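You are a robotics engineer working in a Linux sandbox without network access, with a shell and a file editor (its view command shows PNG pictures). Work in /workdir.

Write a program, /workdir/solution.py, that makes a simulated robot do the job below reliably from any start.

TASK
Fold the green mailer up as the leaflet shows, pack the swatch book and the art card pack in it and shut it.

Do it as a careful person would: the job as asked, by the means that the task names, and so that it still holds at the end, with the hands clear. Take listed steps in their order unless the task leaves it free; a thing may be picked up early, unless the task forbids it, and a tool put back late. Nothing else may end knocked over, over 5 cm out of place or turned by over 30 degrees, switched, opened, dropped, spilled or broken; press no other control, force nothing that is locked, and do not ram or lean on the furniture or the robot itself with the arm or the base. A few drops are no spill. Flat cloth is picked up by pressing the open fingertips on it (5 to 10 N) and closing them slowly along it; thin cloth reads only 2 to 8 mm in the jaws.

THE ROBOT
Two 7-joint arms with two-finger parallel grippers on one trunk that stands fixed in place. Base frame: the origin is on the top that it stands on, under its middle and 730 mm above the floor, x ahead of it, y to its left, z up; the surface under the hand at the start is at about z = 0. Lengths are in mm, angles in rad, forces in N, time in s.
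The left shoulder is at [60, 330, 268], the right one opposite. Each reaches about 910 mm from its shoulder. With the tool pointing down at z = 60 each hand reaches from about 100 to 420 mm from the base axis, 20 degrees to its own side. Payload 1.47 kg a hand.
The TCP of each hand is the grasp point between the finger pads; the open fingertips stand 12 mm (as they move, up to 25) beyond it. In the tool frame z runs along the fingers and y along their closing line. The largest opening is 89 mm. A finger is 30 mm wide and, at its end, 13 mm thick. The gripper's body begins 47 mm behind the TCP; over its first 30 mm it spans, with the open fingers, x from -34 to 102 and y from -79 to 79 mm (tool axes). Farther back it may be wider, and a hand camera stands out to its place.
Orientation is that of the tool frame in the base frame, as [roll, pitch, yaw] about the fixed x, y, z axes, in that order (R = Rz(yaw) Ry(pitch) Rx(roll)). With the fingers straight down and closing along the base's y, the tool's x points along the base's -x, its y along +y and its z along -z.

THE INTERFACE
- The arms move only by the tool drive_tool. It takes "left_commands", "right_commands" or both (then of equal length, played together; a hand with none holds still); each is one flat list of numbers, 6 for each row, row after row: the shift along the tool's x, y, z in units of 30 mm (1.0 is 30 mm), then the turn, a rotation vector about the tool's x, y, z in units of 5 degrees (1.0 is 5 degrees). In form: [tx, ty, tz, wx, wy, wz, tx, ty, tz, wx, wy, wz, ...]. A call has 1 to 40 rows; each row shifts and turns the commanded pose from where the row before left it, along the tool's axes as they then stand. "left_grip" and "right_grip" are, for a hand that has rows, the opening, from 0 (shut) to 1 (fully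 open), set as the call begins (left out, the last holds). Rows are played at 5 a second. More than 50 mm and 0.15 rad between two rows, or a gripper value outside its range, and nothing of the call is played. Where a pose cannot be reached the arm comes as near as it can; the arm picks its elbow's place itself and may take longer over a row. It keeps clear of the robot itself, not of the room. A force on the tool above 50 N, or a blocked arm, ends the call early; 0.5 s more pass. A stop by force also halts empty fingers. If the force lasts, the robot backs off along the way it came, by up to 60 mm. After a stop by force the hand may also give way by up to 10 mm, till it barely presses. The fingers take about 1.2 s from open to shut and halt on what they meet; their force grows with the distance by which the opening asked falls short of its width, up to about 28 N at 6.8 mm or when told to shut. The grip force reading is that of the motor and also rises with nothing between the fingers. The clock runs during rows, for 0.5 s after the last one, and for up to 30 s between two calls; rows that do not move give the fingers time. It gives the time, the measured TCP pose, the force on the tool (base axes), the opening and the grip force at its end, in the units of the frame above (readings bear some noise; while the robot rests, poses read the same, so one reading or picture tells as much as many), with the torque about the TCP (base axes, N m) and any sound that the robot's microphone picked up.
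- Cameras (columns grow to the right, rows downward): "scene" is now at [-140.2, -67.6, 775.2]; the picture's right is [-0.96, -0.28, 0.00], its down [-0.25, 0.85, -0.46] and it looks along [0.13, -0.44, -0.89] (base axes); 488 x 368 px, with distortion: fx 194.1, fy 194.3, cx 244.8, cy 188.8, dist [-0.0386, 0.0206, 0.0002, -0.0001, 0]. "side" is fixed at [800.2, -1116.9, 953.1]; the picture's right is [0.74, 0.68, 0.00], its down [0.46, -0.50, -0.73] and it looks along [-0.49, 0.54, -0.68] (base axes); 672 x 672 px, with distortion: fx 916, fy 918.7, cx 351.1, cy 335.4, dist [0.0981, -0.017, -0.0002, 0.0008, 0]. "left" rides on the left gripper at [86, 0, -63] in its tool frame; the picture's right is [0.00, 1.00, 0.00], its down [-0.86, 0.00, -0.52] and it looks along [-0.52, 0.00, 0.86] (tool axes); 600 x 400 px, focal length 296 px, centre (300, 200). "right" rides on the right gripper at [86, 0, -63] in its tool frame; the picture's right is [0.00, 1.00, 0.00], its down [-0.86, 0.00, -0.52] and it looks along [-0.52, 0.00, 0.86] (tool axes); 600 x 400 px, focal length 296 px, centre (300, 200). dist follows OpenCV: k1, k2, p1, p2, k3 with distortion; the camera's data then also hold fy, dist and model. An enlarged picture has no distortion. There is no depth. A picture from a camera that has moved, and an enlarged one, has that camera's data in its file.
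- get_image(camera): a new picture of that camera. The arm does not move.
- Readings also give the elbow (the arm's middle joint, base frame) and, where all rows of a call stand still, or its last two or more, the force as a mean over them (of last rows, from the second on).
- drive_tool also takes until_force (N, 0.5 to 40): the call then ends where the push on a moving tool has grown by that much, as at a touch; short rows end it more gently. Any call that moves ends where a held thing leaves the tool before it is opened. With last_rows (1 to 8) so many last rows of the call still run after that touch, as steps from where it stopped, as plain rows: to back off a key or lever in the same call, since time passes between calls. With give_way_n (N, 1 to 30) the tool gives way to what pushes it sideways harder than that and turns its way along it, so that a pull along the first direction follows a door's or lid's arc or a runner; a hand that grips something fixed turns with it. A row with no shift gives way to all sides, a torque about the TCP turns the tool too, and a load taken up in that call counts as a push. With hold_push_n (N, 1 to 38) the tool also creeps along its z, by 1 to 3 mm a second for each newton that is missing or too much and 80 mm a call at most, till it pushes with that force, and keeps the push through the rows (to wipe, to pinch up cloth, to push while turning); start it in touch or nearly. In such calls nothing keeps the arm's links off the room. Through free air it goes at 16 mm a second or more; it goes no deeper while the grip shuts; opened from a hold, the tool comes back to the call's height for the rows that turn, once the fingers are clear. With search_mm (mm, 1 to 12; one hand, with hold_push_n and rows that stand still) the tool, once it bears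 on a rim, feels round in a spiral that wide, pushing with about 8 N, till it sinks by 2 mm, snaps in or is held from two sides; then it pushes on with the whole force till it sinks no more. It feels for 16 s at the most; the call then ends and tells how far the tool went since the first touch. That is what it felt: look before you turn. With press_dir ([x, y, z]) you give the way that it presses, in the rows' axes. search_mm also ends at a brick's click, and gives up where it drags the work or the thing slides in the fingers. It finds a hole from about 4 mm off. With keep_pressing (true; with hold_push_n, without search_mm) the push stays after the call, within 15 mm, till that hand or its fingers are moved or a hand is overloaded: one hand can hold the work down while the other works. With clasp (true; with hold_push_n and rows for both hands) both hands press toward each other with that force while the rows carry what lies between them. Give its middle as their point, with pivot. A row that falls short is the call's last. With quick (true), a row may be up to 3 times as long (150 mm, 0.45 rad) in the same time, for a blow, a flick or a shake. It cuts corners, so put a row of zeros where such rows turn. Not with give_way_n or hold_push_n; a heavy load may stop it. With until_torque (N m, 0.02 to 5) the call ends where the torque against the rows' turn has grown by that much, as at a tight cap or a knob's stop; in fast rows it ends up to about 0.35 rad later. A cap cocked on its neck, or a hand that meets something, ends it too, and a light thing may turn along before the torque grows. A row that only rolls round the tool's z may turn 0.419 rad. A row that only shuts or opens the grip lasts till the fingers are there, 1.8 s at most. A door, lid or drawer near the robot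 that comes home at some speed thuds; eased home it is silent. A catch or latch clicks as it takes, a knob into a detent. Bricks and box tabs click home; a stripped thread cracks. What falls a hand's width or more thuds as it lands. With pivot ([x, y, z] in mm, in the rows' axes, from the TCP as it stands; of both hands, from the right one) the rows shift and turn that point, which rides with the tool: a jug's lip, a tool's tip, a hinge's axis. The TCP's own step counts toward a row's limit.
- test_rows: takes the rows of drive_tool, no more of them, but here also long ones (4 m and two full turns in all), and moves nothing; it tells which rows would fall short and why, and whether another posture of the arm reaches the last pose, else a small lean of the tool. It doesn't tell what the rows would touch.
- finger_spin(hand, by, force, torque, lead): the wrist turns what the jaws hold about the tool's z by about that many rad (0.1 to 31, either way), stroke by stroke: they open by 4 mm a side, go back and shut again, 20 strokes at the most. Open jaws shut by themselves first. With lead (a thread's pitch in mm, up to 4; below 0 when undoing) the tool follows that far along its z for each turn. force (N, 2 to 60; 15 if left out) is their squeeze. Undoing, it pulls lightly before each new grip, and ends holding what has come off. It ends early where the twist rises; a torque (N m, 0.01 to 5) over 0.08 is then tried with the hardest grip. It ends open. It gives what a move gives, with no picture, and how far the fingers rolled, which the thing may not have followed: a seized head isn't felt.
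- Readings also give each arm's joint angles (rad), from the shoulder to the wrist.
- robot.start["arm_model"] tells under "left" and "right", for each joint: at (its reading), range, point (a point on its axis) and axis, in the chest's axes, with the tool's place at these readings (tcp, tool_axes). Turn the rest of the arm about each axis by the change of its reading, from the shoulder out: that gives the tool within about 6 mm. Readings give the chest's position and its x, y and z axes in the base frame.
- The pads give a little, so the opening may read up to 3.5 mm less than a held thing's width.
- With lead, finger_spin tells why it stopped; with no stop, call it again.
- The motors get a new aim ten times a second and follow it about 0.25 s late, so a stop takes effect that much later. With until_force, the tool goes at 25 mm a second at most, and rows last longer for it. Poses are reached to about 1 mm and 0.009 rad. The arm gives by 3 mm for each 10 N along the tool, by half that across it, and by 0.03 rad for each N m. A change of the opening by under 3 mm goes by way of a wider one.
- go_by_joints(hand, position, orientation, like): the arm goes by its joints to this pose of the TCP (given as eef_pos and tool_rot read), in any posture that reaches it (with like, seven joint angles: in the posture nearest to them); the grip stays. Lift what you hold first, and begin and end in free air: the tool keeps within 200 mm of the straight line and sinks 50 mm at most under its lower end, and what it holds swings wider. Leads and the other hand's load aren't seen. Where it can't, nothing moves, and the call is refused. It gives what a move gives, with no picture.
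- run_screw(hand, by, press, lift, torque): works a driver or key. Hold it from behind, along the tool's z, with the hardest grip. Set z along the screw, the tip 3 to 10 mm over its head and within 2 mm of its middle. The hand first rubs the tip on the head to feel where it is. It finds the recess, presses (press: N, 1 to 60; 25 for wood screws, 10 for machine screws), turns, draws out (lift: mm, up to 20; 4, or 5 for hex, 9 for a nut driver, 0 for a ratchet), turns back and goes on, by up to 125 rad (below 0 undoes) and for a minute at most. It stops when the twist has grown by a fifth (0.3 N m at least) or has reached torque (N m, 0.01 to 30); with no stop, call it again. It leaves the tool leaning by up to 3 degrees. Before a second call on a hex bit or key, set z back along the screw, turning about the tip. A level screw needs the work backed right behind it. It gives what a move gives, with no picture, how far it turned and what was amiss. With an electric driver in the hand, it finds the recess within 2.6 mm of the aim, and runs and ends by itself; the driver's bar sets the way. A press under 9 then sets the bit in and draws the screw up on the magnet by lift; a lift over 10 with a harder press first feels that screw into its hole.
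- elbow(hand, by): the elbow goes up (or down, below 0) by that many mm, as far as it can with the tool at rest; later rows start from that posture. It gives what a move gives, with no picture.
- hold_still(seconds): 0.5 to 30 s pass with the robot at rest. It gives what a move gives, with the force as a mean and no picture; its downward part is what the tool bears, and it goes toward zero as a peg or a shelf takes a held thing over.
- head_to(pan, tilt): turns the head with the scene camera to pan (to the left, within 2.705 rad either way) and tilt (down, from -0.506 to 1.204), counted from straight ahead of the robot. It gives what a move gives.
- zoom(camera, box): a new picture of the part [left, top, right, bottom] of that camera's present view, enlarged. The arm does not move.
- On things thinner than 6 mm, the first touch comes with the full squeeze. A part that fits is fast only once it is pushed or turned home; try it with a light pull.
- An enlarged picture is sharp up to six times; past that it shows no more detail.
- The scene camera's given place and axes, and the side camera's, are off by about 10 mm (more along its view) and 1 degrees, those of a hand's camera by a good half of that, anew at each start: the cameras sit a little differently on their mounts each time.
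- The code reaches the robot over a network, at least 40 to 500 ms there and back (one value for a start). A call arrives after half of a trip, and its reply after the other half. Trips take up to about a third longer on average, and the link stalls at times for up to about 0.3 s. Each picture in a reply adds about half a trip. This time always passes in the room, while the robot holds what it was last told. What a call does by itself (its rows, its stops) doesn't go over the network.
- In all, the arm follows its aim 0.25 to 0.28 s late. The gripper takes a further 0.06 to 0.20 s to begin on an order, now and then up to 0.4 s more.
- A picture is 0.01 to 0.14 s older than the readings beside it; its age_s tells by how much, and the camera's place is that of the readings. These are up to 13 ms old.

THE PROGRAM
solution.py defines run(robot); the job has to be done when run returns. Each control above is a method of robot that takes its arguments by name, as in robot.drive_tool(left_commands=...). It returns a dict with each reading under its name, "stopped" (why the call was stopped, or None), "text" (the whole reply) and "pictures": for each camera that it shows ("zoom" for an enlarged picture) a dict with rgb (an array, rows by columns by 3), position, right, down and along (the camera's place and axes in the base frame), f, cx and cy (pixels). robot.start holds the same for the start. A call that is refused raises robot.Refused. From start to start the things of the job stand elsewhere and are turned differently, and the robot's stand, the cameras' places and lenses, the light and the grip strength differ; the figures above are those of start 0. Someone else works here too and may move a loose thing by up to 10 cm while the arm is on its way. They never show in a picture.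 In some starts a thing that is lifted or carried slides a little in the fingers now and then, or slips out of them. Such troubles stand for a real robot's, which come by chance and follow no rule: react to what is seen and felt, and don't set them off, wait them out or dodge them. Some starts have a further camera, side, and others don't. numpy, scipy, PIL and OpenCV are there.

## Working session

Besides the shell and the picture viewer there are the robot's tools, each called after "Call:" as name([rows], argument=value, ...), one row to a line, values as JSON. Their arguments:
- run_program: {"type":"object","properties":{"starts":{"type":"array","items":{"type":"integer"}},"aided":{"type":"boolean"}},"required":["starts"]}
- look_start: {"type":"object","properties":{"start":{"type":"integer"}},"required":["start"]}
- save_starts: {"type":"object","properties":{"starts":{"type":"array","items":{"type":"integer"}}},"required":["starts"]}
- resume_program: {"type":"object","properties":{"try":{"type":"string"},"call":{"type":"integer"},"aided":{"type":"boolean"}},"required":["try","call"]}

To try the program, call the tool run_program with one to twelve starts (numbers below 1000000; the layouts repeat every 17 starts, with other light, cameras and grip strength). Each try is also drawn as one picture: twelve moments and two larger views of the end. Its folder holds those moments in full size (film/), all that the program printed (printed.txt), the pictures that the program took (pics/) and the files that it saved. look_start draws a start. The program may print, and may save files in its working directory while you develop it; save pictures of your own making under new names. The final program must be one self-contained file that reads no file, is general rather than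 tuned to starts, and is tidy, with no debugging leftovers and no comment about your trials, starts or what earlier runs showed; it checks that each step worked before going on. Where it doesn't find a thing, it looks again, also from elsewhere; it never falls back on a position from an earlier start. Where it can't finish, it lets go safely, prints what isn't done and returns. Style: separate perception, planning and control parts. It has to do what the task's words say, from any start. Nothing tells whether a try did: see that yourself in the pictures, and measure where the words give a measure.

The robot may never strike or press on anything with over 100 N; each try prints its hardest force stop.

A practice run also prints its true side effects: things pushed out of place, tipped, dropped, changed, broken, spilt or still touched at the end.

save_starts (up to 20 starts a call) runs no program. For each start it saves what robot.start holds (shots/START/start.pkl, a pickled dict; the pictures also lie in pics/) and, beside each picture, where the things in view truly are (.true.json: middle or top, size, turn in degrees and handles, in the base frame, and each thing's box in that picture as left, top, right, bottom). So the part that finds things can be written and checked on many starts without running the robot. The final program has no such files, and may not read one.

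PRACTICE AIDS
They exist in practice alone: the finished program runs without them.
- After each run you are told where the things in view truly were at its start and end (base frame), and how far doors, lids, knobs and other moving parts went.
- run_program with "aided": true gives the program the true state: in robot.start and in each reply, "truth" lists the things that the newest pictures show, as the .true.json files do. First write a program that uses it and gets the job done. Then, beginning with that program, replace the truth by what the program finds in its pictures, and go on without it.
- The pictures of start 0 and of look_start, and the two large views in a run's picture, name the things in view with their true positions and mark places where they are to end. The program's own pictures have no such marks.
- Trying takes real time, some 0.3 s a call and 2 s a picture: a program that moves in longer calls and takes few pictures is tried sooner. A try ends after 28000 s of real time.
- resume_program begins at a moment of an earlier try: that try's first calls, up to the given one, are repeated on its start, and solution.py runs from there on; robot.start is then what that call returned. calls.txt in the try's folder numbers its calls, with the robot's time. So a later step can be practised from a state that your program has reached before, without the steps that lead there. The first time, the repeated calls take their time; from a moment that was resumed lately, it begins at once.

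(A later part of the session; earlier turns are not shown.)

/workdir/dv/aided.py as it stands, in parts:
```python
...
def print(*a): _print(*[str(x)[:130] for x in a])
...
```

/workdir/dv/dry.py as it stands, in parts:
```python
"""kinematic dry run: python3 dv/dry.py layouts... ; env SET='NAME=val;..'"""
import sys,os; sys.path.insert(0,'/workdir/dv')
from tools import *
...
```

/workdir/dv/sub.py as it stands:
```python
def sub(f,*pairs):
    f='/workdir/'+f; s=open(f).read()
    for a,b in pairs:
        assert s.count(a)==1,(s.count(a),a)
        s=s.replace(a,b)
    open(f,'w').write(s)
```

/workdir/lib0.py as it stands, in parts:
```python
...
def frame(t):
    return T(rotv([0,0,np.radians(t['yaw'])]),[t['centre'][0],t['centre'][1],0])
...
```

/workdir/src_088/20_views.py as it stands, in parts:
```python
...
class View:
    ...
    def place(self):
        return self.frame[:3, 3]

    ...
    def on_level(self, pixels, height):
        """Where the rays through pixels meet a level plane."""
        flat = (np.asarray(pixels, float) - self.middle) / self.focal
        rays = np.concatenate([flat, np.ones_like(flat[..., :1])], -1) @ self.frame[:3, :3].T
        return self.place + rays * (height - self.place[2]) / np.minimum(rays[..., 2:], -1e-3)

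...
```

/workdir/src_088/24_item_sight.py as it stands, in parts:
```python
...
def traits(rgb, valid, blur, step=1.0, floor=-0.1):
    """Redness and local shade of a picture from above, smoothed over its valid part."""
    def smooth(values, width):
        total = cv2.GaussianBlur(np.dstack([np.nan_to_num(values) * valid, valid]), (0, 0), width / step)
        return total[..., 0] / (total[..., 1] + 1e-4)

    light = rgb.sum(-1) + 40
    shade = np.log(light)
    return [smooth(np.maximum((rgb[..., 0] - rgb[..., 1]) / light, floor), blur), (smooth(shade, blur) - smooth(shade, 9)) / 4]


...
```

```bash
cd /workdir; grep -n -B1 -A6 "def on_level" src/*.py; grep -n "on_level" dv/*.py | head -3; awk 'length>125 {print FILENAME": "$0}' src/*.py; cat src/20_views.py | sed -n 1,106p; cat src/22_mailer_sight.py
```

```text
src/20_views.py-72-
src/20_views.py:73:    def on_level(self, pixels, height):
src/20_views.py-74-        """Where the rays through pixels meet a level plane."""
src/20_views.py-75-        flat = (np.asarray(pixels, float) - self.middle) / self.focal
src/20_views.py-76-        rays = np.concatenate([flat, np.ones_like(flat[..., :1])], -1) @ self.frame[:3, :3].T
src/20_views.py-77-        return self.place + rays * (height - self.place[2]) / np.minimum(rays[..., 2:], -1e-3)
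src/20_views.py-78-
src/20_views.py-79-    def shows(self, points):
src/24_item_sight.py:     return [smooth(np.maximum((rgb[..., 0] - rgb[..., 1]) / light, floor), blur), (smooth(shade, blur) - smooth(shade, 9)) / 4]
# ======================================================================================
# Perception: pictures
# ======================================================================================

GREEN = 0.045


def small_motion(vector):
    """A shift in mm and a rotation vector in degrees as a pose."""
    return pose(Rotation.from_rotvec(np.radians(vector[3:])).as_matrix(), vector[:3])


def sample(image, pixels):
    """The image's values at any array of pixel places; nan outside it."""
    flat = pixels.reshape(-1, 2).astype(np.float32)
    padded = np.vstack([flat, np.zeros((-len(flat) % 256 or 256, 2), np.float32)]).reshape(-1, 256, 2)
    values = cv2.remap(image, padded, None, cv2.INTER_LINEAR, borderMode=cv2.BORDER_CONSTANT,
                       borderValue=(np.nan,) * 4)
    return values.reshape(-1, *image.shape[2:])[:len(flat)].reshape(pixels.shape[:-1] + image.shape[2:])


def fill(image, polygon, value=1):
    cv2.fillPoly(image, [np.round(np.clip(polygon, -5000, 5000) * 16).astype(np.int32)], value, shift=4)


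class Seats:
    """How each camera sits on its mount (a shift and a turn in its own axes), and how well that is known."""

    CAMERAS = ("left", "right", "scene")

    def __init__(self):
        self.values = np.zeros(18)
        self.knowledge = np.diag(np.array(2 * [2.5, 2.5, 6, 0.35, 0.35, 0.35] + [5.5, 5.5, 13, 0.6, 0.6, 0.6]) ** -2)

    def part(self, camera):
        return slice(6 * self.CAMERAS.index(camera), 6 * self.CAMERAS.index(camera) + 6)


class View:
    """One picture without distortion, with its camera's place and what of the robot stands in it."""

    def __init__(self, camera, picture, seats, balls, blocks):
        self.camera, self.seats = camera, seats
        self.rgb = np.asarray(picture["rgb"], np.float32)
        self.stated = pose(np.column_stack([picture[k] for k in ("right", "down", "along")]), picture["position"])
        self.focal, self.middle = picture["f"], np.array([picture["cx"], picture["cy"]]) - 0.5
        self.refresh()
        red, green, blue = cv2.split(cv2.GaussianBlur(self.rgb, (0, 0), 0.8))
        self.green = (green - np.maximum(red, blue)) / (red + green + blue + 40)
        self.tint = green - red
        self.lines = cv2.morphologyEx(np.clip(self.green, -GREEN, 2 * GREEN), cv2.MORPH_BLACKHAT, np.ones((9, 9))) / GREEN
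        self.robot_depth = self.draw_robot(balls, blocks)

    def refresh(self):
        """Takes over what is known by now of how the camera sits on its mount."""
        self.frame = self.stated @ small_motion(self.seats.values[self.seats.part(self.camera)])

    @property
    def place(self):
        return self.frame[:3, 3]

    @property
    def shape(self):
        return self.rgb.shape[:2]

    def local(self, points):
        return (points - self.place) @ self.frame[:3, :3]

    def project(self, points):
        local = self.local(points)
        return local[..., :2] / np.maximum(local[..., 2:], 5) * self.focal + self.middle

    def on_level(self, pixels, height):
        """Where the rays through pixels meet a level plane."""
        flat = (np.asarray(pixels, float) - self.middle) / self.focal
        rays = np.concatenate([flat, np.ones_like(flat[..., :1])], -1) @ self.frame[:3, :3].T
        return self.place + rays * (height - self.place[2]) / np.minimum(rays[..., 2:], -1e-3)

    def shows(self, points):
        pixels = self.project(points)
        return ((pixels > 2) & (pixels < np.array(self.shape[::-1]) - 3)).all(-1) & (self.local(points)[..., 2] > 40)

    def draw_robot(self, balls, blocks):
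        """For each pixel, how far off the nearest part of the robot is that may cover it."""
        ring = np.array([heading(a) for a in range(0, 360, 30)])
        shapes = list(blocks)
        for centre, radius in zip(*balls):
            ray = centre - self.place
            if norm(ray) > radius + 40:
                shapes.append(centre + 1.12 * (radius + 4) * ring @ axes_from(ray, [0.1, 0.7, 0.7] * np.ones(3)).T)
        depth = np.full(self.shape, np.inf, np.float32)
        for shape in sorted(shapes, key=lambda points: -norm(points.mean(0) - self.place)):
            if self.local(shape)[:, 2].min() > 8:
                hull = cv2.convexHull(self.project(shape).astype(np.float32))[:, 0]
                fill(depth, hull, float(norm(shape.mean(0) - self.place)))
        return cv2.erode(depth, np.ones((9, 9), np.uint8))

    def evidence(self, point, covers=()):
        """+1 where the picture is green, -1 where it is not, 0 where things near `point` may be hidden."""
        out = np.where(self.robot_depth < norm(point - self.place) + 130, 0, -1).astype(np.float32)
        for corners in covers:
            fill(out, cv2.convexHull(self.project(corners).astype(np.float32))[:, 0], 0)
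        out[self.green > GREEN] = 1
        return out


# ======================================================================================
# Perception: the mailer
# ======================================================================================

def find_blank(views):
    """The flat blank from its green outline anywhere on the table, and the share of it that shows."""
    step, half = 6.0, 54
    xs, ys = np.arange(-380, 760, step), np.arange(-1000, 1000, step)
    grid = np.stack([*np.meshgrid(xs, ys), np.full((len(ys), len(xs)), CARD)], -1)
    votes = np.zeros(grid.shape[:2], np.float32)
    for view in views:
        votes += np.nan_to_num(sample(view.evidence(np.array([600.0, 0, -200])), view.project(grid))) * view.shows(grid)
    votes = np.clip(votes, -1, 1)
    best = (-np.inf, None)
    for yaw in range(0, 360, 4):
        shape = np.zeros((2 * half + 1,) * 2, np.float32)
        for panel in PANELS.values():
            fill(shape, panel.outline @ turn(Z, yaw)[:2, :2].T / step + half)
        rim = cv2.dilate(shape, np.ones((9, 9), np.uint8)) - shape
        scores = cv2.matchTemplate(votes, shape - rim * 0.7, cv2.TM_CCORR) / (shape.sum() + 0.7 * rim.sum())
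        row, col = np.unravel_index(scores.argmax(), scores.shape)
        if scores[row, col] > best[0]:
            best = (scores[row, col], flat_pose(xs[col + half], ys[row + half], yaw))
    return Mailer(best[1]), best[0]


def make_rims(step=4.0):
    """Points along the panels' outlines: place, direction, panel, and whether the card is cut there."""
    rims = []
    for index, (name, panel) in enumerate(PANELS.items()):
        joined = [other.outline.astype(np.float32) for key, other in PANELS.items()
                  if key == panel.parent or other.parent == name]
        for a, b in zip(panel.outline, np.roll(panel.outline, -1, 0)):
            along = unit(b - a)
            for place in np.linspace(a, b, int(norm(b - a) / step) + 1)[1:-1]:
                beyond = tuple(place + (along[1], -along[0]))
                rims.append((place, along, index, all(cv2.pointPolygonTest(o, beyond, False) < 0 for o in joined)))
    return [np.array(part) for part in zip(*rims)]


def lineage(name):
    """A panel's fold and the folds that carry it."""
    return [name] + lineage(PANELS[name].parent) if PANELS[name].parent else []


RIM_PLACES, RIM_DIRECTIONS, RIM_PANELS, RIM_IS_CUT = make_rims()
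PANEL_BOUNDS = np.array([ConvexHull(panel.outline).equations.take(range(10), 0, mode="wrap") for panel in PANELS.values()])
CARRIES = {fold: np.array([fold in lineage(name) for name in PANELS]) for fold in FOLDS}


@dataclass
class Marks:
    """Points of the model that should show as an edge or a line, with their pixels and normals there."""
    points: np.ndarray
    pixels: np.ndarray
    normals: np.ndarray
    panels: np.ndarray

    def __getitem__(self, keep):
        return Marks(self.points[keep], self.pixels[keep], self.normals[keep], self.panels[keep])

    def across(self, image, offsets):
        return sample(image, self.pixels[:, None] + self.normals[:, None] * np.asarray(offsets, float)[..., None])


def silhouette(view, frames, shrink=1):
    canvas = np.zeros([n // shrink for n in view.shape], np.float32)
    for frame, panel in zip(frames, PANELS.values()):
        seen_face = frame[:3, 3] + frame[:3, 2] * CARD * ((view.place - frame[:3, 3]) @ frame[:3, 2] > 0)
        fill(canvas, (view.project(panel.outline @ frame[:3, :2].T + seen_face) + 0.5) / shrink - 0.5)
    return canvas


def is_behind_card(view, frames, points, own_panels):
    rays = (points - view.place) @ frames[:, :3, :3]
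    eyes = np.einsum("ki,kij->kj", view.place - frames[:, :3, 3], frames[:, :3, :3])[:, None]
    shares = (CARD / 2 - eyes[..., 2:]) / (rays[..., 2:] + 1e-9)
    hits = (eyes + shares * rays)[..., :2]
    inside = (hits @ PANEL_BOUNDS[..., :2].transpose(0, 2, 1) + PANEL_BOUNDS[:, None, :, 2]).max(2) < 2
    return (inside & (shares[..., 0] < 0.99) & (np.arange(len(frames))[:, None] != own_panels)).any(0)


def expected_marks(view, frames, cover, panels, shrink=1):
    """Where green should end in the picture, and where cut edges should show as lines within it."""
    chosen = panels[RIM_PANELS]
    own = frames[RIM_PANELS[chosen], :3]
    inward = own[..., 2]
    along = np.einsum("nij,nj->ni", own[..., :2], RIM_DIRECTIONS[chosen])
    middle = np.einsum("nij,nj->ni", own[..., :2], RIM_PLACES[chosen]) + own[..., 3] + inward * CARD / 2
    sense = np.sign(((view.place - middle) * inward).sum(1))[:, None]
    face = middle + sense * inward * CARD / 2 * RIM_IS_CUT[chosen, None]
    pixels = view.project(face)
    ahead = view.project(face + along) - pixels
    normals = sense * np.column_stack([-ahead[:, 1], ahead[:, 0]]) / (norm(ahead, axis=1)[:, None] + 1e-9)
    edges = Marks(face, pixels, normals, RIM_PANELS[chosen])
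    lines = replace(edges, points=middle, pixels=view.project(middle))
    shrunk = replace(edges, pixels=(pixels + 0.5) / shrink - 0.5)
    within, near, far = shrunk.across(cover, np.array([-2.5, 2.5, 6]) / shrink).T
    shown = view.shows(face) & (within > 0.9)
    is_wide = ((lines.pixels - pixels) * normals).sum(1) > 0.55
    is_free = sample(view.robot_depth, pixels) > norm(face - view.place, axis=1) + 60
    lines = lines[shown & (far > 0.9) & RIM_IS_CUT[chosen] & is_wide & is_free]
    return edges[shown & (near < 0.1) & (far < 0.1)], lines[~is_behind_card(view, frames, lines.points, lines.panels)]


def centre_of(offsets, weights):
    weights = np.maximum(np.nan_to_num(weights), 0) ** 2 + 1e-6
    return (offsets * weights).sum(1) / weights.sum(1)


def edge_misses(view, evidence, edges, reach):
    """How far along each normal green really ends, within `reach` pixels; nan where it does not show."""
    offsets = np.arange(-reach - 3.0, reach + 3.5)
    profile = np.nan_to_num(edges.across(evidence, offsets))
    inside = (profile[:, :-5] > 0.5) & (profile[:, 1:-4] > 0.5) & (profile[:, 2:-3] > 0)
    outside = (profile[:, 3:-2] <= 0) & (profile[:, 4:-1] < -0.5) & (profile[:, 5:] < -0.5)
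    places = offsets[2:-3] + 0.5
    distance = np.where(inside & outside, np.abs(places), np.inf)
    fine = places[distance.argmin(1), None] + np.arange(-2.5, 2.6, 0.5)
    exact = centre_of(fine[:, 1:] - 0.25, -np.diff(edges.across(view.tint, fine), axis=1))
    return np.where(np.isfinite(distance.min(1)), exact, np.nan)


def line_misses(view, lines, reach):
    """The same for cut edges, which show as lines that are not green."""
    offsets = np.arange(-reach - 1.0, reach + 1.5)
    profile = np.nan_to_num(lines.across(view.lines, offsets))
    is_peak = profile[:, 1:-1] >= np.maximum(np.maximum(profile[:, :-2], profile[:, 2:]), 0.6)
    distance = np.where(is_peak, np.abs(offsets[1:-1]), np.inf)
    fine = offsets[1 + distance.argmin(1), None] + np.arange(-3, 3.1, 0.5)
    return np.where(np.isfinite(distance.min(1)), centre_of(fine, lines.across(view.lines, fine)), np.nan)


def seat_effects(view, marks):
    """Pixels that each mark moves along its normal per mm that it shifts, and per unit of the camera's seat."""
    local = view.local(marks.points)
    slope = np.column_stack([marks.normals, -(marks.normals * local[:, :2]).sum(1) / local[:, 2]])
    slope *= view.focal / local[:, 2:]
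    return slope @ view.frame[:3, :3].T, np.hstack([-slope, np.radians(np.cross(slope, local))])


def turning_effect(pull, marks, axis, through):
    return np.radians((pull * np.cross(axis, marks.points - through)).sum(1))


def mailer_effects(pull, marks, frames):
    """The same per unit of the mailer's x, y and yaw and of each fold."""
    columns = [pull[:, 0], pull[:, 1], turning_effect(pull, marks, Z, frames[0, :3, 3])]
    for name, frame in zip(FOLDS, frames[1:]):
        axis, hinge = frame[:3, :3] @ PANELS[name].axis, apply(frame, PANELS[name].hinge)
        columns.append(CARRIES[name][marks.panels] * turning_effect(pull, marks, axis, hinge))
    return np.column_stack(columns)


class MailerFit:
    """Fits the mailer's state (x, y, yaw and the folds) to some views of it.

    `doubt` is how far each part of the state may be off the guess; `covers` are things that hide green."""

    def __init__(self, views, guess, doubt, covers=()):
        self.views, self.doubt = views, np.asarray(doubt, float)
        self.guess = np.array([*guess.centre[:2], guess.yaw, *(guess.folds[name] for name in FOLDS)])
        self.state, self.spread, self.support = self.guess.copy(), self.doubt, 0.0
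        rolled = [side for side in ARM_NAME if min(guess.folds[sided(name, side)] for name in SIDE_PANELS) > 70]
        enclosed = [sided(name, side) for name in (*EARS, "inner") for side in rolled]
        self.outside = ~np.isin(list(PANELS), enclosed)
        self.evidence = [view.evidence(guess.centre, covers) for view in views]
        self.coarse = [cv2.resize(seen[:len(seen) // 2 * 2, :seen.shape[1] // 2 * 2], None, None, 0.5, 0.5, cv2.INTER_AREA)
                       for seen in self.evidence]
        self.soft_lines = [cv2.GaussianBlur(np.minimum(view.lines, 1.5), (0, 0), 1.5) for view in views]

    @property
    def mailer(self):
        return self.shaped(self.state)

    @staticmethod
    def shaped(state):
        return Mailer(flat_pose(*state[:3]), dict(zip(FOLDS, state[3:])))

    def score(self, state, panels=None):
        """Square centimetres of green that a state explains, with a bonus for the cut edges of some panels."""
        frames, total = self.shaped(state).frames(), 0.0
        for view, seen, soft_lines in zip(self.views, self.coarse, self.soft_lines):
            cover = silhouette(view, frames, 2)
            total += (cover * seen).sum() * (0.2 * norm(view.place - frames[0, :3, 3]) / view.focal) ** 2
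            if panels is not None:
                lines = expected_marks(view, frames, cover, panels & self.outside, 2)[1]
                total += 0.8 * np.nansum(sample(soft_lines, lines.pixels) - 0.3)
        return total - np.log1p(((state - self.guess) / self.doubt) ** 2).sum()

    def slide(self, longest):
        """Moves the whole mailer in ever shorter steps to where it covers most green."""
        best, step = self.score(self.state), longest
        moves = np.eye(len(self.state))[:3] * [[1], [1], [0.4]]
        while step > 2.5:
            tried = [self.state + step * move for move in (*moves, *-moves)]
            scores = [self.score(state) for state in tried]
            if max(scores) > best:
                best, self.state = max(scores), tried[np.argmax(scores)]
            else:
                step /= 2

    def scan(self, fold):
        """Tries a fold at all its likely angles."""
        k = 3 + FOLDS.index(fold)
        angles = self.state[k] + np.arange(-120, 121, 4 if self.doubt[k] > 10 else 2)
        angles = angles[(np.abs(angles - self.guess[k]) < 4 * self.doubt[k]) & (angles > -45) & (angles < 135)]
        tried = [self.state] + [np.where(np.arange(len(self.state)) == k, angle, self.state) for angle in angles]
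        self.state = max(tried, key=lambda state: self.score(state, CARRIES[fold]))

    def equations(self, reach):
        """For each view the weighted misses, and the effects on them of the state and of the camera's seat."""
        frames, found, due = self.mailer.frames(), 0, 1
        for view, seen in zip(self.views, self.evidence):
            edges, lines = expected_marks(view, frames, silhouette(view, frames), self.outside)
            due += (np.abs(edges.across(seen, (-4, 4))) > 0.5).all(1).sum()
            misses = edge_misses(view, seen, edges, reach)
            found += (np.abs(misses) < 2).sum()
            self.support = found / due
            for marks, miss in ((edges, misses), (lines, line_misses(view, lines, min(reach, 6)))):
                marks, miss = marks[np.isfinite(miss)], miss[np.isfinite(miss)]
                weights = 0.5 / np.hypot(1, 3 * miss / reach)[:, None]
                pull, seat = seat_effects(view, marks)
                yield view, weights[:, 0] * miss, weights * mailer_effects(pull, marks, frames), weights * seat

    def refine(self, reaches=(12, 8, 6, 4, 3, 3), calibrating=False):
        """Pulls the state onto the edges and lines; when calibrating, the cameras' seats too."""
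        seats, own = self.views[0].seats, len(self.state)
        first = np.concatenate([self.guess, seats.values])
        known = block_diag(np.diag(self.doubt ** -2), seats.knowledge if calibrating else 1e12 * np.eye(18))
        for reach in reaches:
            normal, pull = known.copy(), known @ (first - np.concatenate([self.state, seats.values]))
            for view, misses, effects, seat in self.equations(reach):
                effects = np.hstack([effects, seat @ np.eye(18)[seats.part(view.camera)]])
                normal += effects.T @ effects
                pull += effects.T @ misses
            covariance = inv(normal)
            change = covariance @ pull
            self.state, self.spread = self.state + change[:own], np.sqrt(np.diag(covariance)[:own])
            if calibrating:
                seats.values, seats.knowledge = seats.values + change[own:], inv(covariance[own:, own:])
                for view in self.views:
                    view.refresh()
```

```bash
cd /workdir; export OMP_NUM_THREADS=1 OPENBLAS_NUM_THREADS=1; cat > /tmp/e.py <<'E'
import sys; sys.path.insert(0,'/workdir/dv')
from sub import sub
sub('src/20_views.py',
('''    def on_level(self, pixels, height):
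        """Where the rays through pixels meet a level plane."""
        flat = (np.asarray(pixels, float) - self.middle) / self.focal
        rays = np.concatenate([flat, np.ones_like(flat[..., :1])], -1) @ self.frame[:3, :3].T
        return self.place + rays * (height - self.place[2]) / np.minimum(rays[..., 2:], -1e-3)

''',''),("[0.1, 0.7, 0.7] * np.ones(3)","np.array([0.1, 0.7, 0.7])"))
sub('src/24_item_sight.py',
("""    shade = np.log(light)
    return [smooth(np.maximum((rgb[..., 0] - rgb[..., 1]) / light, floor), blur), (smooth(shade, blur) - smooth(shade, 9)) / 4]
""","""    redness, shade = np.maximum((rgb[..., 0] - rgb[..., 1]) / light, floor), np.log(light)
    return [smooth(redness, blur), (smooth(shade, blur) - smooth(shade, 9)) / 4]
"""))
E
python3 /tmp/e.py; sh mk; python3 -c "
import importlib.util as u; s=u.spec_from_file_location('s','solution.py'); m=u.module_from_spec(s); import sys; sys.modules['s']=m; s.loader.exec_module(m); print('ok',m.run)"; tail -c 300 solution.py; cp -r src src_089
```

```text
ok <function run at 0x7facd3d263e0>
     print("Not done:", "; ".join([name] + [step[0] for step in steps]) + ".")
            return
    print("The mailer is folded, packed and shut.")


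def run(robot):
    packer = Packer(robot)
    try:
        do_job(packer)
    finally:
        with suppress(Trouble):
            packer.let_go()
```

Call:
run_program(starts=[100,108,102,105])

```text
start 100: the program ran to its end; ended at 1176 s after 564 calls; force stops 0; side effects: none; picture: runs/089_start100/film.png
truly, at the start (base frame, mm): green mailer middle [228.0, 437.0, 2.0], turned 77.0 degrees; swatch book middle [38.0, 677.0, 9.0], turned -161.0 degrees; green mailer inside top [224.0, 438.0, 3.0], turned 77.0 degrees; art card pack middle [88.0, 101.0, 9.0], turned 91.0 degrees; green mailer right lid wing middle [88.0, 572.0, 2.0], turned to 0.0 degrees (shut 90.0, open 0.0); green mailer right back ear middle [172.0, 562.0, 2.0], turned to 0.0 degrees (shut 90.0, open 0.0); green mailer right inner wall middle [271.0, 618.0, 2.0], turned to 0.0 degrees (shut 90.0, open 0.0); green mailer right wall top middle [263.0, 586.0, 2.0], turned to 0.0 degrees (shut 90.0, open 0.0); green mailer tuck flap middle [-12.0, 494.0, 2.0], turned to -0.0 degrees (shut 90.0, open 0.0); green mailer lid middle [65.0, 475.0, 2.0], turned to -0.0 degrees (shut 90.0, open 0.0); green mailer right outer wall middle [255.0, 553.0, 2.0], turned to -0.0 degrees (shut 90.0, open 0.0); green mailer left front ear middle [284.0, 312.0, 2.0], turned to -0.0 degrees (shut 90.0, open 0.0); green mailer left inner wall middle [185.0, 256.0, 2.0], turned to 0.0 degrees (shut 90.0, open 0.0); green mailer back wall middle [146.0, 456.0, 2.0], turned to -0.0 degrees (shut 90.0, open 0.0); green mailer left wall top middle [193.0, 288.0, 2.0], turned to 0.0 degrees (shut 90.0, open 0.0)
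truly, at the end (base frame, mm): green mailer middle [250.0, 78.0, 2.0], turned 90.0 degrees; swatch book middle [246.0, 116.0, 12.0], turned -178.0 degrees; green mailer inside top [246.0, 78.0, 3.0], turned 90.0 degrees; art card pack middle [248.0, 42.0, 12.0], turned 1.0 degrees; green mailer right wall top middle [250.0, 163.0, 62.0], turned to 91.4 degrees (shut 90.0, open 0.0); green mailer lid middle [250.0, 78.0, 60.0], turned to 91.3 degrees (shut 90.0, open 0.0); green mailer right front ear middle [284.0, 163.0, 33.0], turned to 89.4 degrees (shut 90.0, open 0.0); green mailer right lid wing middle [249.0, 155.0, 38.0], turned to 89.7 degrees (shut 90.0, open 0.0); green mailer right outer wall middle [250.0, 166.0, 32.0], turned to 89.5 degrees (shut 90.0, open 0.0); green mailer right inner wall middle [250.0, 159.0, 32.0], turned to 88.0 degrees (shut 90.0, open 0.0); green mailer front wall middle [307.0, 78.0, 32.0], turned to 84.2 degrees (shut 90.0, open 0.0); green mailer tuck flap middle [302.0, 78.0, 31.0], turned to 88.2 degrees (shut 90.0, open 0.0); green mailer right back ear middle [221.0, 163.0, 30.0], turned to 89.5 degrees (shut 90.0, open 0.0); green mailer left wall top middle [250.0, -7.0, 63.0], turned to 87.9 degrees (shut 90.0, open 0.0); green mailer left front ear middle [283.0, -7.0, 33.0], turned to 89.4 degrees (shut 90.0, open 0.0); green mailer back wall middle [197.0, 78.0, 32.0], turned to 91.3 degrees (shut 90.0, open 0.0)
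truly, parts that move: green mailer right lid wing turns from 90 (shut) to 0 (open) degrees: 0 at the start, 0 to 166.3 on the way, 89.7 at the end; green mailer right back ear turns from 90 (shut) to 0 (open) degrees: 0 at the start, -73.1 to 172 on the way, 89.5 at the end; green mailer right inner wall turns from 90 (shut) to 0 (open) degrees: 0 at the start, 0 to 108.8 on the way, 88 at the end; green mailer right wall top turns from 90 (shut) to 0 (open) degrees: 0 at the start, -0.6 to 94.5 on the way, 91.4 at the end; green mailer tuck flap turns from 90 (shut) to 0 (open) degrees: -0 at the start, -0.7 to 129 on the way, 88.2 at the end; green mailer lid turns from 90 (shut) to 0 (open) degrees: -0 at the start, -8.6 to 91.3 on the way, 91.3 at the end; green mailer right outer wall turns from 90 (shut) to 0 (open) degrees: -0 at the start, -0 to 90.4 on the way, 89.5 at the end; green mailer left front ear turns from 90 (shut) to 0 (open) degrees: -0 at the start, -3 to 167.9 on the way, 89.4 at the end
The mailer is folded, packed and shut.

start 108: the program ran to its end; ended at 913 s after 498 calls; force stops 0; side effects: none; picture: runs/089_start108/film.png
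truly, at the start (base frame, mm): green mailer middle [265.0, -9.0, 2.0], turned 92.0 degrees; swatch book middle [246.0, -392.0, 9.0], turned 88.0 degrees; green mailer inside top [261.0, -9.0, 3.0], turned 92.0 degrees; art card pack middle [262.0, 266.0, 9.0], turned 38.0 degrees; green mailer right front ear middle [344.0, 104.0, 2.0], turned to -0.0 degrees (shut 90.0, open 0.0); green mailer front wall middle [349.0, -5.0, 2.0], turned to -0.0 degrees (shut 90.0, open 0.0); green mailer right outer wall middle [260.0, 110.0, 2.0], turned to -0.0 degrees (shut 90.0, open 0.0); green mailer right wall top middle [259.0, 144.0, 2.0], turned to 0.0 degrees (shut 90.0, open 0.0); green mailer right inner wall middle [257.0, 177.0, 2.0], turned to 0.0 degrees (shut 90.0, open 0.0); green mailer left inner wall middle [273.0, -195.0, 2.0], turned to 0.0 degrees (shut 90.0, open 0.0); green mailer left wall top middle [272.0, -161.0, 2.0], turned to 0.0 degrees (shut 90.0, open 0.0); green mailer left front ear middle [353.0, -114.0, 2.0], turned to -0.0 degrees (shut 90.0, open 0.0); green mailer left outer wall middle [271.0, -128.0, 2.0], turned to -0.0 degrees (shut 90.0, open 0.0); green mailer right back ear middle [178.0, 96.0, 2.0], turned to 0.0 degrees (shut 90.0, open 0.0); green mailer back wall middle [181.0, -12.0, 2.0], turned to -0.0 degrees (shut 90.0, open 0.0); green mailer left back ear middle [187.0, -121.0, 2.0], turned to 0.0 degrees (shut 90.0, open 0.0)
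truly, at the end (base frame, mm): green mailer middle [248.0, 77.0, 2.0], turned 90.0 degrees; swatch book middle [243.0, 114.0, 12.0], turned -179.0 degrees; green mailer inside top [244.0, 77.0, 3.0], turned 90.0 degrees; art card pack middle [247.0, 40.0, 12.0], turned 1.0 degrees; green mailer right wall top middle [247.0, 162.0, 62.0], turned to 92.4 degrees (shut 90.0, open 0.0); green mailer lid middle [248.0, 77.0, 60.0], turned to 91.3 degrees (shut 90.0, open 0.0); green mailer right front ear middle [280.0, 162.0, 33.0], turned to 89.4 degrees (shut 90.0, open 0.0); green mailer right lid wing middle [246.0, 154.0, 38.0], turned to 89.0 degrees (shut 90.0, open 0.0); green mailer right outer wall middle [247.0, 165.0, 32.0], turned to 89.6 degrees (shut 90.0, open 0.0); green mailer right inner wall middle [247.0, 158.0, 32.0], turned to 86.9 degrees (shut 90.0, open 0.0); green mailer front wall middle [305.0, 77.0, 32.0], turned to 84.4 degrees (shut 90.0, open 0.0); green mailer tuck flap middle [299.0, 77.0, 31.0], turned to 88.2 degrees (shut 90.0, open 0.0); green mailer right back ear middle [218.0, 162.0, 30.0], turned to 89.5 degrees (shut 90.0, open 0.0); green mailer left wall top middle [248.0, -9.0, 62.0], turned to 92.1 degrees (shut 90.0, open 0.0); green mailer left front ear middle [281.0, -8.0, 33.0], turned to 89.4 degrees (shut 90.0, open 0.0); green mailer back wall middle [194.0, 76.0, 32.0], turned to 91.3 degrees (shut 90.0, open 0.0)
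truly, parts that move: green mailer right front ear turns from 90 (shut) to 0 (open) degrees: -0 at the start, -2.1 to 172 on the way, 89.4 at the end; green mailer front wall turns from 90 (shut) to 0 (open) degrees: -0 at the start, -0 to 136.8 on the way, 84.4 at the end; green mailer right outer wall turns from 90 (shut) to 0 (open) degrees: -0 at the start, -0 to 90.4 on the way, 89.6 at the end; green mailer right wall top turns from 90 (shut) to 0 (open) degrees: 0 at the start, -0.6 to 99.9 on the way, 92.4 at the end; green mailer right inner wall turns from 90 (shut) to 0 (open) degrees: 0 at the start, 0 to 108.6 on the way, 86.9 at the end; green mailer left inner wall turns from 90 (shut) to 0 (open) degrees: 0 at the start, 0 to 109.1 on the way, 87.2 at the end; green mailer left wall top turns from 90 (shut) to 0 (open) degrees: 0 at the start, 0 to 99.2 on the way, 92.1 at the end; green mailer left front ear turns from 90 (shut) to 0 (open) degrees: -0 at the start, -2.1 to 170.1 on the way, 89.4 at the end
Trying to raise the left side flap: the outer left panel stands at 0 degrees.
The mailer is folded, packed and shut.

start 102: the program ran to its end; ended at 1197 s after 591 calls; force stops 0; side effects: none; picture: runs/089_start102/film.png
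truly, at the start (base frame, mm): green mailer middle [239.0, -383.0, 2.0], turned 114.0 degrees; swatch book middle [101.0, -643.0, 9.0], turned -60.0 degrees; green mailer inside top [235.0, -384.0, 3.0], turned 114.0 degrees; art card pack middle [17.0, -121.0, 9.0], turned 112.0 degrees; green mailer right front ear middle [271.0, -250.0, 2.0], turned to -0.0 degrees (shut 90.0, open 0.0); green mailer left lid wing middle [125.0, -541.0, 2.0], turned to 0.0 degrees (shut 90.0, open 0.0); green mailer right inner wall middle [164.0, -213.0, 2.0], turned to 0.0 degrees (shut 90.0, open 0.0); green mailer right wall top middle [177.0, -243.0, 2.0], turned to 0.0 degrees (shut 90.0, open 0.0); green mailer tuck flap middle [13.0, -482.0, 2.0], turned to -0.0 degrees (shut 90.0, open 0.0); green mailer left back ear middle [207.0, -516.0, 2.0], turned to 0.0 degrees (shut 90.0, open 0.0); green mailer right outer wall middle [191.0, -274.0, 2.0], turned to -0.0 degrees (shut 90.0, open 0.0); green mailer front wall middle [316.0, -349.0, 2.0], turned to 0.0 degrees (shut 90.0, open 0.0); green mailer lid middle [86.0, -450.0, 2.0], turned to -0.0 degrees (shut 90.0, open 0.0)
truly, at the end (base frame, mm): green mailer middle [249.0, -77.0, 2.0], turned 90.0 degrees; swatch book middle [245.0, -37.0, 12.0], turned 0.0 degrees; green mailer inside top [245.0, -77.0, 3.0], turned 90.0 degrees; art card pack middle [246.0, -110.0, 12.0], turned 180.0 degrees; green mailer left wall top middle [250.0, -162.0, 62.0], turned to 92.7 degrees (shut 90.0, open 0.0); green mailer lid middle [249.0, -77.0, 60.0], turned to 91.3 degrees (shut 90.0, open 0.0); green mailer left front ear middle [282.0, -162.0, 33.0], turned to 89.4 degrees (shut 90.0, open 0.0); green mailer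 left lid wing middle [249.0, -154.0, 38.0], turned to 89.0 degrees (shut 90.0, open 0.0); green mailer left outer wall middle [250.0, -165.0, 32.0], turned to 89.6 degrees (shut 90.0, open 0.0); green mailer left inner wall middle [250.0, -158.0, 32.0], turned to 86.6 degrees (shut 90.0, open 0.0); green mailer front wall middle [306.0, -76.0, 32.0], turned to 85.1 degrees (shut 90.0, open 0.0); green mailer tuck flap middle [301.0, -76.0, 31.0], turned to 88.2 degrees (shut 90.0, open 0.0); green mailer left back ear middle [220.0, -162.0, 30.0], turned to 89.5 degrees (shut 90.0, open 0.0); green mailer right wall top middle [249.0, 9.0, 62.0], turned to 92.2 degrees (shut 90.0, open 0.0); green mailer right front ear middle [282.0, 9.0, 33.0], turned to 89.4 degrees (shut 90.0, open 0.0); green mailer back wall middle [196.0, -77.0, 32.0], turned to 91.3 degrees (shut 90.0, open 0.0)
truly, parts that move: green mailer right front ear turns from 90 (shut) to 0 (open) degrees: -0 at the start, -4.3 to 169.3 on the way, 89.4 at the end; green mailer left lid wing turns from 90 (shut) to 0 (open) degrees: 0 at the start, 0 to 170.8 on the way, 89 at the end; green mailer right inner wall turns from 90 (shut) to 0 (open) degrees: 0 at the start, 0 to 108.5 on the way, 87.1 at the end; green mailer right wall top turns from 90 (shut) to 0 (open) degrees: 0 at the start, -0.1 to 98.7 on the way, 92.2 at the end; green mailer tuck flap turns from 90 (shut) to 0 (open) degrees: -0 at the start, -0 to 127.6 on the way, 88.2 at the end; green mailer left back ear turns from 90 (shut) to 0 (open) degrees: 0 at the start, -63.8 to 172 on the way, 89.5 at the end; green mailer right outer wall turns from 90 (shut) to 0 (open) degrees: -0 at the start, -0.1 to 90.4 on the way, 89.6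 at the end; green mailer front wall turns from 90 (shut) to 0 (open) degrees: 0 at the start, 0 to 138 on the way, 85.1 at the end
The mailer is folded, packed and shut.

start 105: the program ran to its end; ended at 996 s after 556 calls; force stops 0; side effects: none; picture: runs/089_start105/film.png
truly, at the start (base frame, mm): green mailer middle [265.0, -272.0, 2.0], turned 84.0 degrees; swatch book middle [247.0, -612.0, 9.0], turned -96.0 degrees; green mailer inside top [261.0, -271.0, 3.0], turned 84.0 degrees; art card pack middle [94.0, -49.0, 9.0], turned 80.0 degrees; green mailer right inner wall middle [285.0, -87.0, 2.0], turned to 0.0 degrees (shut 90.0, open 0.0); green mailer right wall top middle [281.0, -120.0, 2.0], turned to 0.0 degrees (shut 90.0, open 0.0); green mailer right front ear middle [359.0, -173.0, 2.0], turned to -0.0 degrees (shut 90.0, open 0.0); green mailer right outer wall middle [278.0, -154.0, 2.0], turned to -0.0 degrees (shut 90.0, open 0.0); green mailer right back ear middle [194.0, -155.0, 2.0], turned to 0.0 degrees (shut 90.0, open 0.0); green mailer front wall middle [349.0, -281.0, 2.0], turned to -0.0 degrees (shut 90.0, open 0.0); green mailer right lid wing middle [109.0, -155.0, 2.0], turned to 0.0 degrees (shut 90.0, open 0.0); green mailer back wall middle [181.0, -263.0, 2.0], turned to -0.0 degrees (shut 90.0, open 0.0); green mailer left inner wall middle [245.0, -457.0, 2.0], turned to 0.0 degrees (shut 90.0, open 0.0)
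truly, at the end (base frame, mm): green mailer middle [267.0, -78.0, 2.0], turned 90.0 degrees; swatch book middle [263.0, -42.0, 12.0], turned 0.0 degrees; green mailer inside top [263.0, -78.0, 3.0], turned 90.0 degrees; art card pack middle [266.0, -115.0, 12.0], turned 180.0 degrees; green mailer left wall top middle [267.0, -163.0, 62.0], turned to 94.5 degrees (shut 90.0, open 0.0); green mailer lid middle [267.0, -78.0, 60.0], turned to 91.3 degrees (shut 90.0, open 0.0); green mailer left front ear middle [299.0, -163.0, 32.0], turned to 89.4 degrees (shut 90.0, open 0.0); green mailer left lid wing middle [266.0, -155.0, 38.0], turned to 88.4 degrees (shut 90.0, open 0.0); green mailer left outer wall middle [267.0, -166.0, 32.0], turned to 89.6 degrees (shut 90.0, open 0.0); green mailer left inner wall middle [267.0, -159.0, 32.0], turned to 85.3 degrees (shut 90.0, open 0.0); green mailer front wall middle [323.0, -78.0, 32.0], turned to 85.8 degrees (shut 90.0, open 0.0); green mailer tuck flap middle [319.0, -78.0, 31.0], turned to 88.2 degrees (shut 90.0, open 0.0); green mailer left back ear middle [237.0, -163.0, 30.0], turned to 89.5 degrees (shut 90.0, open 0.0); green mailer right wall top middle [267.0, 8.0, 62.0], turned to 92.5 degrees (shut 90.0, open 0.0); green mailer back wall middle [214.0, -77.0, 32.0], turned to 91.3 degrees (shut 90.0, open 0.0); green mailer right front ear middle [300.0, 7.0, 32.0], turned to 89.4 degrees (shut 90.0, open 0.0)
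truly, parts that move: green mailer right inner wall turns from 90 (shut) to 0 (open) degrees: 0 at the start, 0 to 108.6 on the way, 86.9 at the end; green mailer right wall top turns from 90 (shut) to 0 (open) degrees: 0 at the start, -0.2 to 99.7 on the way, 92.5 at the end; green mailer right front ear turns from 90 (shut) to 0 (open) degrees: -0 at the start, -2.7 to 172 on the way, 89.4 at the end; green mailer right outer wall turns from 90 (shut) to 0 (open) degrees: -0 at the start, -0 to 90.4 on the way, 89.6 at the end; green mailer right back ear turns from 90 (shut) to 0 (open) degrees: 0 at the start, -58.4 to 172 on the way, 89.5 at the end; green mailer front wall turns from 90 (shut) to 0 (open) degrees: -0 at the start, -0 to 137.8 on the way, 85.8 at the end; green mailer right lid wing turns from 90 (shut) to 0 (open) degrees: 0 at the start, -24.7 to 169.1 on the way, 89 at the end; green mailer back wall turns from 90 (shut) to 0 (open) degrees: -0 at the start, -0 to 158.4 on the way, 91.3 at the end
Trying to pack the swatch book: the swatch book has been moved.
Trying to pack the swatch book: the swatch book lies badly in the box.
The mailer is folded, packed and shut.
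```

```bash
cd /workdir; ls runs/089_start105; head -c 1200 runs/089_start105/calls.txt; ls runs/089_start105/pics | wc -l; cat runs/089_start*/printed.txt
```

```text
calls.txt
film
film.png
pics
printed.txt
solution.py
1 5.1 s go_by_joints
2 9.0 s drive_tool
3 11.5 s go_by_joints
4 13.6 s head_to
5 13.6 s get_image
6 13.8 s zoom
7 16.1 s head_to
8 16.1 s get_image
9 16.3 s zoom
10 18.0 s head_to
11 18.1 s get_image
12 18.2 s zoom
13 18.4 s get_image
14 18.5 s get_image
15 29.3 s go_by_joints
16 29.3 s get_image
17 29.4 s zoom
18 33.0 s go_by_joints
19 49.3 s drive_tool
20 53.0 s go_by_joints
21 54.2 s drive_tool
22 54.3 s get_image
23 56.0 s drive_tool
24 56.0 s get_image
25 58.4 s drive_tool
26 61.1 s drive_tool
27 67.5 s drive_tool
28 67.6 s get_image
29 68.7 s drive_tool
30 71.2 s drive_tool
31 72.8 s drive_tool
32 74.8 s drive_tool
33 74.8 s get_image
34 78.4 s go_by_joints
35 80.7 s go_by_joints
36 82.9 s go_by_joints
37 86.5 s go_by_joints
38 88.0 s drive_tool
39 89.7 s head_to
40 89.7 s get_image
41 89.9 s zoom
42 90.1 s zoom
43 91.7 s drive_tool
44 93.5 s drive_tool
45 94.3 s drive_tool
46 98.8 s drive_tool
47 100.4 s drive_tool
48 103.4 s go_by_joints
49 105.3 s go_by_joints
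50 107.1 s go_by_joints
51 108.8 s head_to
52 108.8 s get_image
53 108.9 s zoom
54 109.0 s zoom
55 109.2 s zoom
56 112.3 s go_by_joints
57 114.3 s go_by_joints
58 116.9 s go_by_joints
59 117.9 s drive_tool
60 117.9 s332
The mailer is folded, packed and shut.
The mailer is folded, packed and shut.
Trying to pack the swatch book: the swatch book has been moved.
Trying to pack the swatch book: the swatch book lies badly in the box.
The mailer is folded, packed and shut.
Trying to raise the left side flap: the outer left panel stands at 0 degrees.
The mailer is folded, packed and shut.
```

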